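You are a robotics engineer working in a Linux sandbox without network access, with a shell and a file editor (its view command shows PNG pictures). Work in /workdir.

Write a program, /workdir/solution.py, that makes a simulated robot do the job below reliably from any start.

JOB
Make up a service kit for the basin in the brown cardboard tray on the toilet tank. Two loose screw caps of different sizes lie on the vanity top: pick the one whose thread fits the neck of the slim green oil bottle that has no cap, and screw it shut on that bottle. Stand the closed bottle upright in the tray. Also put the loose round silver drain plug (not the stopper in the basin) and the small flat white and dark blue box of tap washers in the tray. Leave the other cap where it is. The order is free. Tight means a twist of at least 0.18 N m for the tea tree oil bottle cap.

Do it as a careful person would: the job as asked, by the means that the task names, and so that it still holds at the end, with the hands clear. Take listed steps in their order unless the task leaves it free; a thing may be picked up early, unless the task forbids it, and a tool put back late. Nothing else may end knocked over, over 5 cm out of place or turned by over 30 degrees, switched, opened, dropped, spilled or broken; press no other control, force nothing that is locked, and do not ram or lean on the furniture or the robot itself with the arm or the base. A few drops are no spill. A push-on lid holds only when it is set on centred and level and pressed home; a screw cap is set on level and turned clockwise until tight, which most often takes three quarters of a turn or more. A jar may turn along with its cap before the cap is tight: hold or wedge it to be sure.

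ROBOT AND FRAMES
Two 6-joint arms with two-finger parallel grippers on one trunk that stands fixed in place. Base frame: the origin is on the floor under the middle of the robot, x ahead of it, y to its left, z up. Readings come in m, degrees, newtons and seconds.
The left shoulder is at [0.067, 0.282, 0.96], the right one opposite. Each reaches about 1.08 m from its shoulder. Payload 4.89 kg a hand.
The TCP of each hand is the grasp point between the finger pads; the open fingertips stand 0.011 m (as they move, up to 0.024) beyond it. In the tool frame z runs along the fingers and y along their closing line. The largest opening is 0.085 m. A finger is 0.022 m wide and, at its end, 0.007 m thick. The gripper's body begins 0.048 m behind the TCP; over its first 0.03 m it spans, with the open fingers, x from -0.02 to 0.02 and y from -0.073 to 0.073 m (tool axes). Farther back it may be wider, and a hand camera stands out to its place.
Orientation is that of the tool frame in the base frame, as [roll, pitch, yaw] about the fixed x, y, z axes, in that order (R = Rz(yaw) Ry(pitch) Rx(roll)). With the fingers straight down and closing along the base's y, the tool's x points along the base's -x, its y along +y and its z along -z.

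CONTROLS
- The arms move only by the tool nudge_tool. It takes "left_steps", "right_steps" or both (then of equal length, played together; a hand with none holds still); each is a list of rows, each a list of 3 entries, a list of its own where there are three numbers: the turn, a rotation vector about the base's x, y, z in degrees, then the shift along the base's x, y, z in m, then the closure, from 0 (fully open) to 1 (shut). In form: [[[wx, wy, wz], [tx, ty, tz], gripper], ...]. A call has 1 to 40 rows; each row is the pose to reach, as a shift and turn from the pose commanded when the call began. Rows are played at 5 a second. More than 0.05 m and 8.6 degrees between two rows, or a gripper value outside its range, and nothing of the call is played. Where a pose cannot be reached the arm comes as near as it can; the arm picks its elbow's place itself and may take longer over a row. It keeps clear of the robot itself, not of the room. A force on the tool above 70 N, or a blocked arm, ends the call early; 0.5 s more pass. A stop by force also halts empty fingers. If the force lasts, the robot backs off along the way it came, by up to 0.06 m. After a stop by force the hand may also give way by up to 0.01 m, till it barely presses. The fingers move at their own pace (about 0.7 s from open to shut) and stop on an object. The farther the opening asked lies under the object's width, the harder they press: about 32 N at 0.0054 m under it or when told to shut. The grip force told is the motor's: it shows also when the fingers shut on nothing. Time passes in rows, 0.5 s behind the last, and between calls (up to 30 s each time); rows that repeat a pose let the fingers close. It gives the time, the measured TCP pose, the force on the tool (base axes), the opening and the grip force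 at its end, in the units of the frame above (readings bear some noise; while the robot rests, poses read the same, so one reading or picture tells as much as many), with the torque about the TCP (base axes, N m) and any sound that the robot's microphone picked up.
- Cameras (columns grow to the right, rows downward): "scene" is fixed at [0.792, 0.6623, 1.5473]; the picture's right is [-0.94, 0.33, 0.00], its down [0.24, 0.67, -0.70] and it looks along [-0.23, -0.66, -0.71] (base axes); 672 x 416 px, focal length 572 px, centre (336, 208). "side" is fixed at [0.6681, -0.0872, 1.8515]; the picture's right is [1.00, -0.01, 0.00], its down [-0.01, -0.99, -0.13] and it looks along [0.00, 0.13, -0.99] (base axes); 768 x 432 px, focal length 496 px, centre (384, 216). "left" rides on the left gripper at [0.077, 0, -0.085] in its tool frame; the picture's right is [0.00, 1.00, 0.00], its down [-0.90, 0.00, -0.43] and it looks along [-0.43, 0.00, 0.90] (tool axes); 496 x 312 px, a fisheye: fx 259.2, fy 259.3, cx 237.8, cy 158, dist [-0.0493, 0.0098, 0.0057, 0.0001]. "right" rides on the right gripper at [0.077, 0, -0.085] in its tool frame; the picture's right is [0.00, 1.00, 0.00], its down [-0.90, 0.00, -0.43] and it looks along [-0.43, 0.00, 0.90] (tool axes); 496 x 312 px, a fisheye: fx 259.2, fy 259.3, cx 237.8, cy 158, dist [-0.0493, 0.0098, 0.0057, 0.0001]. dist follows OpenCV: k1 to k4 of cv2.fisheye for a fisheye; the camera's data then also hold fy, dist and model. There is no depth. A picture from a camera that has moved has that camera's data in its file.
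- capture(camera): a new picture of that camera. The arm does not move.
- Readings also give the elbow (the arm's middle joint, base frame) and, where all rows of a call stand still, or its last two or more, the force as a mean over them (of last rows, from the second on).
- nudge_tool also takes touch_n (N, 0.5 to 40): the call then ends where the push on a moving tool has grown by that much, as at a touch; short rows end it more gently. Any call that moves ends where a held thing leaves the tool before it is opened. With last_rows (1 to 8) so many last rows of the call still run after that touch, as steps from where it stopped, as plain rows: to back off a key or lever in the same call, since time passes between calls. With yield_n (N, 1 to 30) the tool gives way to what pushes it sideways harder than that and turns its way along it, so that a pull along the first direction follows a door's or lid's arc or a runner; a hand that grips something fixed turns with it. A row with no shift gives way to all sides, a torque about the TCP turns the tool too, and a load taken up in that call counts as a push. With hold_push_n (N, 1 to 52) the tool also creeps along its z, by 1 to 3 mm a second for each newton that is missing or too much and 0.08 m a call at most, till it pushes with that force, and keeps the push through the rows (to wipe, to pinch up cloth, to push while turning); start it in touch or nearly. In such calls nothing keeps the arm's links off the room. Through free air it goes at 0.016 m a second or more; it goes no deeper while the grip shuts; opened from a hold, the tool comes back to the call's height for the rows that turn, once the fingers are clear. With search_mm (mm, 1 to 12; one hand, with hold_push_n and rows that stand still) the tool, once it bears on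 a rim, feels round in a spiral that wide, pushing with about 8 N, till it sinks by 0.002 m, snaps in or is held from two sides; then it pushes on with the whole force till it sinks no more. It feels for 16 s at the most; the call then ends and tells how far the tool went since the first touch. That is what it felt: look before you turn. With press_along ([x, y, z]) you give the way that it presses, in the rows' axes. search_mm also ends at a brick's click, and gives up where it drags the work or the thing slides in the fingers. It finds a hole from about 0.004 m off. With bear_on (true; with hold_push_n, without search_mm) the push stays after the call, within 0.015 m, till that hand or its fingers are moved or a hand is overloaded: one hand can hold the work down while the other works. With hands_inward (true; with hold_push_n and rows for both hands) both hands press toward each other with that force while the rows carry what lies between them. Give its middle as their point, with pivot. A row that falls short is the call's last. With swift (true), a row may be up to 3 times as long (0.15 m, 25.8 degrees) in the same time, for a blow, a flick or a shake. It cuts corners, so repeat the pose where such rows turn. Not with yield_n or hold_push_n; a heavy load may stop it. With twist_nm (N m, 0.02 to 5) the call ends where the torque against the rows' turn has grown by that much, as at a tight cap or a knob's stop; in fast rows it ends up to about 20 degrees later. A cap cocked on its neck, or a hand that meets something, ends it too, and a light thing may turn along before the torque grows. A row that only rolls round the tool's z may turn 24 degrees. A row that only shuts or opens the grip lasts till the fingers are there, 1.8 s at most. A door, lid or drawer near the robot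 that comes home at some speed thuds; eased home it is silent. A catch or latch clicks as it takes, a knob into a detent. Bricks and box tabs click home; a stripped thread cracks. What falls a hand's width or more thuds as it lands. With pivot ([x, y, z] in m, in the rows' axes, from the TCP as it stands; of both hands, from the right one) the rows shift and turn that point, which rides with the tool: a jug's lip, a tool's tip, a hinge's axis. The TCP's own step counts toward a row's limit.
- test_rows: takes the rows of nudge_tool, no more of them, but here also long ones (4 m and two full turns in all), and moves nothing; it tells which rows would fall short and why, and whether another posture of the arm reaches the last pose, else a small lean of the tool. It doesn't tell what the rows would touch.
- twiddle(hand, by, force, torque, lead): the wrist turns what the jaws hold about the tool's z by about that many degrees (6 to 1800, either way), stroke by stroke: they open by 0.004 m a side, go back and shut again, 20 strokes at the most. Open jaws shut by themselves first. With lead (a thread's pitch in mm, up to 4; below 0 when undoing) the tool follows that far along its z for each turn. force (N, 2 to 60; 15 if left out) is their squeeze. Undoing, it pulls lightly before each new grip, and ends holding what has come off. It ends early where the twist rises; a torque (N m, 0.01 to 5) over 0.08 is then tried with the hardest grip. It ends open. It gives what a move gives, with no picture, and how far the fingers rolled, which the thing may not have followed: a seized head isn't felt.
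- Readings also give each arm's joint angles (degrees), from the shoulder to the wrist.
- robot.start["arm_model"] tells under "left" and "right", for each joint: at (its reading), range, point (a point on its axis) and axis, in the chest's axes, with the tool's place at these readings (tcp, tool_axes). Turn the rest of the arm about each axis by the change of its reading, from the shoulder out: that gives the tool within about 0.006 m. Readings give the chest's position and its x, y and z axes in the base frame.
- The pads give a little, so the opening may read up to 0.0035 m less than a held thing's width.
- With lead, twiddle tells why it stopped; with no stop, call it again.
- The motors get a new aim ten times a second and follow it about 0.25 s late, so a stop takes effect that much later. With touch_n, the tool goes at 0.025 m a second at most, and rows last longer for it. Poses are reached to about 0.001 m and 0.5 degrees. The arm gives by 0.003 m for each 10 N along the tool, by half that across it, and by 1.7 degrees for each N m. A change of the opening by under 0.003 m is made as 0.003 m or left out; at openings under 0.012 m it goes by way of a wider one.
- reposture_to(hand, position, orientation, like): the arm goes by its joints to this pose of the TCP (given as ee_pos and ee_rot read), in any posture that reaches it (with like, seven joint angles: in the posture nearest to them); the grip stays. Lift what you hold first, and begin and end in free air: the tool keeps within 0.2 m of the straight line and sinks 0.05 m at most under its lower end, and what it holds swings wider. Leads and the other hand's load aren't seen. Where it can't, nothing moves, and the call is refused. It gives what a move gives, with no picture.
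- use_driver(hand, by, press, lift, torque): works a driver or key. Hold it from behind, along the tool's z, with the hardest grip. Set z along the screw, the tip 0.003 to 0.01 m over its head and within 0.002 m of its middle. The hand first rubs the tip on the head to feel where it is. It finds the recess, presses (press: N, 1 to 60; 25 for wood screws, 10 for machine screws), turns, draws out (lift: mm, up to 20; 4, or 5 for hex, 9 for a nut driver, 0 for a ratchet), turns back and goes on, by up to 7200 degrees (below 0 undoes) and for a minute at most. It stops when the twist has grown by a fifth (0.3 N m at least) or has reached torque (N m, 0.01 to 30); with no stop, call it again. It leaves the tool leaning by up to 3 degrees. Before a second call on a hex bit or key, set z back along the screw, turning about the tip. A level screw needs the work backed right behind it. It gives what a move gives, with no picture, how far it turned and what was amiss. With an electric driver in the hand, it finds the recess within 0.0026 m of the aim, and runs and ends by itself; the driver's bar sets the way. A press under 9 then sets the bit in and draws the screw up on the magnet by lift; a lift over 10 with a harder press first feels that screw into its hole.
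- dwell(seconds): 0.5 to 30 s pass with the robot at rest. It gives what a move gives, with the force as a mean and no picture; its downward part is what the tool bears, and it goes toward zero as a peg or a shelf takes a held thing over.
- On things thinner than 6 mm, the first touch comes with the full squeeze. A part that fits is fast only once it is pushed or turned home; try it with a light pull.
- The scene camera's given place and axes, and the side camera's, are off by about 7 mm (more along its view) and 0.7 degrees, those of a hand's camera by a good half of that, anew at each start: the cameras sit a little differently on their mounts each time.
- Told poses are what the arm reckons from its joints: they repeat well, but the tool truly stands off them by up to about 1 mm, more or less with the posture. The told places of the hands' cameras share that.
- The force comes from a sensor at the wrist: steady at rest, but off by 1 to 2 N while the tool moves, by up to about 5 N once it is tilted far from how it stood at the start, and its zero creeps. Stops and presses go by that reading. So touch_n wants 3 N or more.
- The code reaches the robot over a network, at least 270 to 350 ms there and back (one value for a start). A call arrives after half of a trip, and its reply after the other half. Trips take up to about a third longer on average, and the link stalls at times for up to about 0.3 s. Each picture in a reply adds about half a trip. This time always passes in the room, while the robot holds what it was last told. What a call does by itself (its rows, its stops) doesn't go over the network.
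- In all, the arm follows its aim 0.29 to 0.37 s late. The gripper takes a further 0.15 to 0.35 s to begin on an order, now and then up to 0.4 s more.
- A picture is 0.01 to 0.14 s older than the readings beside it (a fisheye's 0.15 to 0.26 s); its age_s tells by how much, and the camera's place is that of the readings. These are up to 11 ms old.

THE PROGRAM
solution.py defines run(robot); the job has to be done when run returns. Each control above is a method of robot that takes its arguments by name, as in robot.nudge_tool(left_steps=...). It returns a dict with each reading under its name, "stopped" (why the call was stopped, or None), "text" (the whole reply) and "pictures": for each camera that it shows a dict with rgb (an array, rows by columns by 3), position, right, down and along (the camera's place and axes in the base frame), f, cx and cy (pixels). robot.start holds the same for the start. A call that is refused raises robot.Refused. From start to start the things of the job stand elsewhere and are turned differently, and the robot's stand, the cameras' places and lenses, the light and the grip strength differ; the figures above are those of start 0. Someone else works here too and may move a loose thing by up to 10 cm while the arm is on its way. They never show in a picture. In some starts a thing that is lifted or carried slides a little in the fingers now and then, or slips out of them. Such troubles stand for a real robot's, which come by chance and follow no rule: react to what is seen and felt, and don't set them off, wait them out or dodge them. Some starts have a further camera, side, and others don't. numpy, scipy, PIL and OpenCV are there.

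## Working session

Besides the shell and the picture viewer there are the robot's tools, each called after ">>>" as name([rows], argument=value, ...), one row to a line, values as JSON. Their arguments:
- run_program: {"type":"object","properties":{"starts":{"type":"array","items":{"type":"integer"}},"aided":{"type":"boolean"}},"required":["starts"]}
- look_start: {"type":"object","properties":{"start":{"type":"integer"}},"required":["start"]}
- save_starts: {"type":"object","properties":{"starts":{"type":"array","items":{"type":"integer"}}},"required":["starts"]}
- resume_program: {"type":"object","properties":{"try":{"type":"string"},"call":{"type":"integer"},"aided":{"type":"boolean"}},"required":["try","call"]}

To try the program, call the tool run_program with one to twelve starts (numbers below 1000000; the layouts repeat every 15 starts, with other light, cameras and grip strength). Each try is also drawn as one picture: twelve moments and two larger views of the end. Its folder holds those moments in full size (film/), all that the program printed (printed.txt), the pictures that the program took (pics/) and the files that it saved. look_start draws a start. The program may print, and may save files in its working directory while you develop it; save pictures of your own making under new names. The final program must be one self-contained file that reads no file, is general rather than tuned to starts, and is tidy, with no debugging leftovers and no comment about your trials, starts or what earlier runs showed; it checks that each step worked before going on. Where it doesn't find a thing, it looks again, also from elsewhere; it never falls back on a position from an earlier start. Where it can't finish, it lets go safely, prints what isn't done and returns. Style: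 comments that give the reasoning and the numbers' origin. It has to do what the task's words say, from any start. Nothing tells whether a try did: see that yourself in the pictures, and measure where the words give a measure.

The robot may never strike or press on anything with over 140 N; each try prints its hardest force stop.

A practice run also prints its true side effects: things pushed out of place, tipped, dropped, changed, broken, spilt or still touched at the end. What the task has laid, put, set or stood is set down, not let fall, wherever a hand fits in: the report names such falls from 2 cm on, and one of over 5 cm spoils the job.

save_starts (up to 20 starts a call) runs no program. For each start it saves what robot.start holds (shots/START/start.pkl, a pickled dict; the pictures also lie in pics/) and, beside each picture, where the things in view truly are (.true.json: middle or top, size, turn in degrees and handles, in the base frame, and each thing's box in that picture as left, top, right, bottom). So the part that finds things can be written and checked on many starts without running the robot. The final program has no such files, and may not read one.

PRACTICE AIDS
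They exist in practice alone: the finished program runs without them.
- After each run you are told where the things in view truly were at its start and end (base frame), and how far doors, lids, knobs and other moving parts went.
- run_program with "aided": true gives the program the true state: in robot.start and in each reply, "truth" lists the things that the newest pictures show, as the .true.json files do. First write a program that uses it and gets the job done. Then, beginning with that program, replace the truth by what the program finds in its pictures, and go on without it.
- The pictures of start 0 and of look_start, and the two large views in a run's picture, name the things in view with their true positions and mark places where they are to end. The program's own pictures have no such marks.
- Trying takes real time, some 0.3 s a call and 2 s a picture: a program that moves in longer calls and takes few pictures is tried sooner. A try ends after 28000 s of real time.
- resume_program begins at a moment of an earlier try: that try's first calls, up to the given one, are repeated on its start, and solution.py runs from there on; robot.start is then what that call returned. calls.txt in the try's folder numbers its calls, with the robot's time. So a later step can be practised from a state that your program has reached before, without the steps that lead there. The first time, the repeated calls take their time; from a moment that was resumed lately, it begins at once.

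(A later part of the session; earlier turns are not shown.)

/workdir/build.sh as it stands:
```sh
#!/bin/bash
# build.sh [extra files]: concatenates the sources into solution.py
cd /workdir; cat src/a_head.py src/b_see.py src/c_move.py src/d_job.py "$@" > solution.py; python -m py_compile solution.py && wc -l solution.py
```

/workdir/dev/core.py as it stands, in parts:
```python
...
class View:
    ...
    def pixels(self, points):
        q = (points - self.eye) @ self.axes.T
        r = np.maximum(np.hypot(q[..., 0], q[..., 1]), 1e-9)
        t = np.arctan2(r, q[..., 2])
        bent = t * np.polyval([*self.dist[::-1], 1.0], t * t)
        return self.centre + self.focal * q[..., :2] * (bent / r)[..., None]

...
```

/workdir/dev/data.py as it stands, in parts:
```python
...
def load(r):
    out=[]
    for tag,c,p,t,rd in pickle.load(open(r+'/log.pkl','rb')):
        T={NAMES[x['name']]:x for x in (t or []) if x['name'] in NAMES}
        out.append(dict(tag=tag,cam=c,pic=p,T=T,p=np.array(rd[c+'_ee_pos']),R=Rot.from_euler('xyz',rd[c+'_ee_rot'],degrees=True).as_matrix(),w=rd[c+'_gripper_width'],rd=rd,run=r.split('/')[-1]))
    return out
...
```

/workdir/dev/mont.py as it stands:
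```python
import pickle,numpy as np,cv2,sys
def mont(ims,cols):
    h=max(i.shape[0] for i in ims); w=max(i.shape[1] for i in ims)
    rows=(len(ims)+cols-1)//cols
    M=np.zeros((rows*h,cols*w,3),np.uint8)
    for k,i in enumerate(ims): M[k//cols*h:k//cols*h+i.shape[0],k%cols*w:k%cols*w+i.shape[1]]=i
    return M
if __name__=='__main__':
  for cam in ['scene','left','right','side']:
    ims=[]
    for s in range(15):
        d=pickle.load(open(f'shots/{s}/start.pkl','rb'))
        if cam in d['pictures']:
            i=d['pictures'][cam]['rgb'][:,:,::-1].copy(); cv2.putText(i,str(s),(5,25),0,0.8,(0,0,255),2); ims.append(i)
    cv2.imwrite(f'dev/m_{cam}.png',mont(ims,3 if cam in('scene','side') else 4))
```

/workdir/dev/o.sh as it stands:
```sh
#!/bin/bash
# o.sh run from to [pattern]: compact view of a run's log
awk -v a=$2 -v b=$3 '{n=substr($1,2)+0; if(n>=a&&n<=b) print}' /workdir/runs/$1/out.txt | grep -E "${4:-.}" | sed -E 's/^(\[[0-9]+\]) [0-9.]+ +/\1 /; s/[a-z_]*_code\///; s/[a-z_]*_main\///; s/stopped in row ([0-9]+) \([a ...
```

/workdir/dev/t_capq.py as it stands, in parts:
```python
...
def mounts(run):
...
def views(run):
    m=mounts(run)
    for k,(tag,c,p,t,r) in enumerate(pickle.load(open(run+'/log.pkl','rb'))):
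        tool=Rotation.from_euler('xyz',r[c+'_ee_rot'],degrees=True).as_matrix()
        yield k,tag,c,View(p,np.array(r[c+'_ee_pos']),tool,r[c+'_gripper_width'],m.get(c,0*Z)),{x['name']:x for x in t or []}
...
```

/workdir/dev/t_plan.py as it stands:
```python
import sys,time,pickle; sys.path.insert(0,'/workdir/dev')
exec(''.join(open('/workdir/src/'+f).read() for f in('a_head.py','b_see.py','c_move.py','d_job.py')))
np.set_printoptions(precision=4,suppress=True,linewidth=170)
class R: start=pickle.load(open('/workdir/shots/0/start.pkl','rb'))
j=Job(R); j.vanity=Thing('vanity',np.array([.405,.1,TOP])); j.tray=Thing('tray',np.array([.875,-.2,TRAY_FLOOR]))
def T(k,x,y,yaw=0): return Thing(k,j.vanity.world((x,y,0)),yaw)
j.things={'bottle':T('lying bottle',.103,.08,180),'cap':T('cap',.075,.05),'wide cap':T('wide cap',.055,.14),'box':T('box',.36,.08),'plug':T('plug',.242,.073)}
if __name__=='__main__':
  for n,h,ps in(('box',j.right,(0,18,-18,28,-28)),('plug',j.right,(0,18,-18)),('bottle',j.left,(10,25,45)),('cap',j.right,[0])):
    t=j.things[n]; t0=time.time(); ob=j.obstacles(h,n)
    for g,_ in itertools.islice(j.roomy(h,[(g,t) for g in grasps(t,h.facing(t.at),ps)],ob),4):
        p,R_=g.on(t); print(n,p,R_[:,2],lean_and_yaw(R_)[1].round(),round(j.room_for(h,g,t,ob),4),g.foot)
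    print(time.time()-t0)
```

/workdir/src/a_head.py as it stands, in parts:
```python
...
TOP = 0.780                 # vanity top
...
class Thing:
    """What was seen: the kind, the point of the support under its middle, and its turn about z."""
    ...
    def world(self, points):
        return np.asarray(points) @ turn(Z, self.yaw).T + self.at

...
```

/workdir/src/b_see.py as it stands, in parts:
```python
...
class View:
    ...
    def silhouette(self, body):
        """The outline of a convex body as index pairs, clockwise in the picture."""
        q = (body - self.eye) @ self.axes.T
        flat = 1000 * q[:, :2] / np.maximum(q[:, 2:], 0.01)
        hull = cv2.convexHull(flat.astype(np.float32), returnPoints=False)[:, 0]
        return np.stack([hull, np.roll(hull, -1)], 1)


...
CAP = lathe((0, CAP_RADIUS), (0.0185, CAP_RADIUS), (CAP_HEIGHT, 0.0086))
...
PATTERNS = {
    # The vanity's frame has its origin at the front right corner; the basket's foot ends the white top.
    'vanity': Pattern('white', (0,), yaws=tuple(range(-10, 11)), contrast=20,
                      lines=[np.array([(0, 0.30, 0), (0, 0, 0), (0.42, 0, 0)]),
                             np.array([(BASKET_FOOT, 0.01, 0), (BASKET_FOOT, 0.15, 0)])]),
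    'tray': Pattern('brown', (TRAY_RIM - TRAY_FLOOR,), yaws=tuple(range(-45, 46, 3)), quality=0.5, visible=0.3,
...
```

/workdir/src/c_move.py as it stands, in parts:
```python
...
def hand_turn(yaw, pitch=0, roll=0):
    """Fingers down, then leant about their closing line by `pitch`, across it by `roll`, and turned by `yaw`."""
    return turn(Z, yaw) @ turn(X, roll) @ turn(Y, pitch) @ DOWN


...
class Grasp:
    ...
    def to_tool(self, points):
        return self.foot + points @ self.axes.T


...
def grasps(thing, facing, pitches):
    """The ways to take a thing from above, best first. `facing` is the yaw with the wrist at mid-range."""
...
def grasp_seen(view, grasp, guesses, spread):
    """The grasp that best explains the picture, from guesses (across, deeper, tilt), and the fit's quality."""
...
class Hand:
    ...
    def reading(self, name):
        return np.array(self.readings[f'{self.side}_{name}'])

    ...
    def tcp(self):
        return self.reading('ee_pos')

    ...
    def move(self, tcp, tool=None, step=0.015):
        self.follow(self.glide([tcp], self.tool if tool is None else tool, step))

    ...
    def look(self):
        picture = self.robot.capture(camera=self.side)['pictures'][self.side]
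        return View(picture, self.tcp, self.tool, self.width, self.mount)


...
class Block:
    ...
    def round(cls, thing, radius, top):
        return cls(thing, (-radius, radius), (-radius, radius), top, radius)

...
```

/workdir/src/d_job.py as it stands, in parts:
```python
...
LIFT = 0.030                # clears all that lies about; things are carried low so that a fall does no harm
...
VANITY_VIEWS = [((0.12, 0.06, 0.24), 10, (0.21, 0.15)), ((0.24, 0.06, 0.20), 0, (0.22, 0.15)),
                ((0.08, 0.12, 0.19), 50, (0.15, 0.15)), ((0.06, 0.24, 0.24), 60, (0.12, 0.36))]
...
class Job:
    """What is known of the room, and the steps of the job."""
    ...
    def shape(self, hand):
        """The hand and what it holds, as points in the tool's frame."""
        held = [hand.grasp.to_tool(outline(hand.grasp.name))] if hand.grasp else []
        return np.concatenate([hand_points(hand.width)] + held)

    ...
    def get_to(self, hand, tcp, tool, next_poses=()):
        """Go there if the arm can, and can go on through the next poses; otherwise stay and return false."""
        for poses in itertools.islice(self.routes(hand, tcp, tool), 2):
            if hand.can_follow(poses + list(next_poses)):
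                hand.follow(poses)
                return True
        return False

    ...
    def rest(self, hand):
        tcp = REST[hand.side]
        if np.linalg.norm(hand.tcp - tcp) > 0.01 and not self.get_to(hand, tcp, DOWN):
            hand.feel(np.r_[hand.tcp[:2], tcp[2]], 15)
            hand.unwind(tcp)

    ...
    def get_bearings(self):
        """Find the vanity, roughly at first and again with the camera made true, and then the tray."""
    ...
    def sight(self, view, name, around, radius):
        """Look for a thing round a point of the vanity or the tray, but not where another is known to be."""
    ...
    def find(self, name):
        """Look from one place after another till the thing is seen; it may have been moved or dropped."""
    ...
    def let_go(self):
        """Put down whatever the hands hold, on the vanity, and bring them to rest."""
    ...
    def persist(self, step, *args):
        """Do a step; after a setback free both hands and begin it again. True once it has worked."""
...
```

>>> run_program(starts=[201,205], aided=true)

```text
start 201: the program ran to its end; ended at 298 s after 175 calls; force stops 0; side effects: none; picture: runs/033_start201/film.png
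truly, at the start (base frame, m): tea tree oil bottle middle [0.508, 0.18, 0.794], turned -90.0 degrees; plug middle [0.652, 0.215, 0.793], turned 174.0 degrees; bulb tray top [0.875, -0.2, 0.723], turned -90.0 degrees; tap washer box middle [0.747, 0.201, 0.792], turned -97.0 degrees; mouthwash bottle cap middle [0.46, 0.24, 0.79], turned -90.0 degrees; tea tree oil bottle cap middle [0.48, 0.15, 0.79], turned -90.0 degrees; argan oil bottle cap middle [0.866, 0.092, 0.941], turned -90.0 degrees; nail remover bottle cap middle [0.856, 0.181, 0.906], turned -90.0 degrees; face wash tube middle [0.863, 0.242, 0.869], turned -98.0 degrees; serum bottle cap middle [0.887, 0.178, 0.947], turned -90.0 degrees; body mist can cap middle [0.926, 0.255, 1.011], turned -110.0 degrees; body mist can button middle [0.926, 0.255, 1.011], slid to -0.0 (shut 0.0, open 0.003); aloe gel bottle cap middle [0.902, 0.081, 0.967], turned -90.0 degrees; soap dispenser pump middle [0.919, 0.358, 0.925], slid to -0.0 (shut 0.0, open 0.014); argan oil bottle middle [0.866, 0.092, 0.872], turned -90.0 degrees; body mist can cap middle [0.928, 0.212, 1.006], turned -110.0 degrees
truly, at the end (base frame, m): tea tree oil bottle middle [0.858, -0.208, 0.796], turned 155.0 degrees; plug middle [0.877, -0.289, 0.737], turned 139.0 degrees; bulb tray top [0.875, -0.2, 0.723], turned -90.0 degrees; tap washer box middle [0.879, -0.121, 0.736], turned -90.0 degrees; mouthwash bottle cap middle [0.46, 0.24, 0.79], turned -90.0 degrees; tea tree oil bottle cap middle [0.858, -0.208, 0.864], turned -122.0 degrees; eye wash bottle cap middle [0.605, 0.836, 0.961], turned -90.0 degrees; eye wash bottle middle [0.605, 0.836, 0.875], turned -90.0 degrees; right tip-out tray middle [0.457, 0.339, 0.649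], turned to -0.0 degrees (shut 0.0, open 42.0); lotion bottle middle [0.543, 0.854, 0.877], turned 125.0 degrees; basin cold tap middle [0.882, 0.472, 0.847], turned to 0.0 degrees (shut 0.0, open 80.0); basin stopper middle [0.675, 0.54, 0.66], slid to 0.0 (shut 0.0, open 0.01); cream tube middle [0.643, 0.837, 0.878], turned -80.0 degrees; hair oil bottle middle [0.588, 0.869, 0.881], turned -90.0 degrees
truly, parts that move: body mist can button slides from 0 (shut) to 3 (open) mm: -0 at the start, -0 to -0 on the way, -0 at the end; soap dispenser pump slides from 0 (shut) to 14 (open) mm: -0 at the start, -0 to -0 on the way, -0 at the end; right tip-out tray turns from 0 (shut) to 42 (open) degrees: -0 at the start, -0 to -0 on the way, -0 at the end; basin cold tap turns from 0 (shut) to 80 (open) degrees: 0 at the start, 0 to 0 on the way, 0 at the end; basin stopper slides from 0 (shut) to 10 (open) mm: 0 at the start, 0 to 0 on the way, 0 at the end; flush lever turns from 0 (shut) to 35 (open) degrees: -0 at the start, -0 to -0 on the way, -0 at the end; face wash tube flip lid turns from 0 (shut) to 150 (open) degrees: -0 at the start, -0 to -0 on the way, -0 at the end
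[73] Setback: the bottle slipped out.
[175] The plug is in the tray.
[175] The closed bottle is in the tray.
[175] The box is in the tray.

start 205: the program ran to its end; ended at 268 s after 152 calls; force stops 0; side effects: none; picture: runs/033_start205/film.png
truly, at the start (base frame, m): tea tree oil bottle middle [0.508, 0.23, 0.794], turned -90.0 degrees; plug middle [0.661, 0.257, 0.793], turned -156.0 degrees; bulb tray top [0.875, -0.15, 0.723], turned -90.0 degrees; tap washer box middle [0.765, 0.23, 0.792], turned -90.0 degrees; mouthwash bottle cap middle [0.46, 0.29, 0.79], turned -90.0 degrees; tea tree oil bottle cap middle [0.48, 0.2, 0.79], turned -90.0 degrees; right tip-out tray middle [0.457, 0.389, 0.649], turned to -0.0 degrees (shut 0.0, open 42.0); nail remover bottle cap middle [0.856, 0.231, 0.906], turned -90.0 degrees; face wash tube middle [0.863, 0.292, 0.869], turned -98.0 degrees; serum bottle cap middle [0.887, 0.228, 0.947], turned -90.0 degrees; soap dispenser pump middle [0.919, 0.408, 0.925], slid to -0.0 (shut 0.0, open 0.014); nail remover bottle middle [0.856, 0.231, 0.847], turned -90.0 degrees; argan oil bottle cap middle [0.866, 0.142, 0.941], turned -90.0 degrees; body mist can cap middle [0.926, 0.305, 1.011], turned -110.0 degrees; body mist can button middle [0.926, 0.305, 1.011], slid to -0.0 (shut 0.0, open 0.003); basin cold tap middle [0.882, 0.522, 0.847], turned to 0.0 degrees (shut 0.0, open 80.0)
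truly, at the end (base frame, m): tea tree oil bottle middle [0.857, -0.158, 0.796], turned -172.0 degrees; plug middle [0.877, -0.238, 0.737], turned 171.0 degrees; bulb tray top [0.875, -0.15, 0.723], turned -90.0 degrees; tap washer box middle [0.877, -0.07, 0.736], turned -90.0 degrees; mouthwash bottle cap middle [0.46, 0.29, 0.79], turned -90.0 degrees; tea tree oil bottle cap middle [0.857, -0.158, 0.864], turned -118.0 degrees; right tip-out tray middle [0.457, 0.389, 0.649], turned to -0.0 degrees (shut 0.0, open 42.0); basin cold tap middle [0.882, 0.522, 0.847], turned to 0.0 degrees (shut 0.0, open 80.0); soap dispenser pump middle [0.919, 0.408, 0.925], slid to -0.0 (shut 0.0, open 0.014); basin stopper middle [0.675, 0.59, 0.66], slid to 0.0 (shut 0.0, open 0.01); face wash tube middle [0.863, 0.292, 0.869], turned -98.0 degrees
truly, parts that move: right tip-out tray turns from 0 (shut) to 42 (open) degrees: -0 at the start, -0 to -0 on the way, -0 at the end; soap dispenser pump slides from 0 (shut) to 14 (open) mm: -0 at the start, -0 to -0 on the way, -0 at the end; body mist can button slides from 0 (shut) to 3 (open) mm: -0 at the start, -0 to -0 on the way, -0 at the end; basin cold tap turns from 0 (shut) to 80 (open) degrees: 0 at the start, 0 to 0 on the way, 0 at the end; basin stopper slides from 0 (shut) to 10 (open) mm: 0 at the start, 0 to 0 on the way, 0 at the end; flush lever turns from 0 (shut) to 35 (open) degrees: -0 at the start, -0 to -0 on the way, -0 at the end; face wash tube flip lid turns from 0 (shut) to 150 (open) degrees: -0 at the start, -0 to -0 on the way, -0 at the end
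[152] The plug is in the tray.
[152] The closed bottle is in the tray.
[152] The box is in the tray.
```

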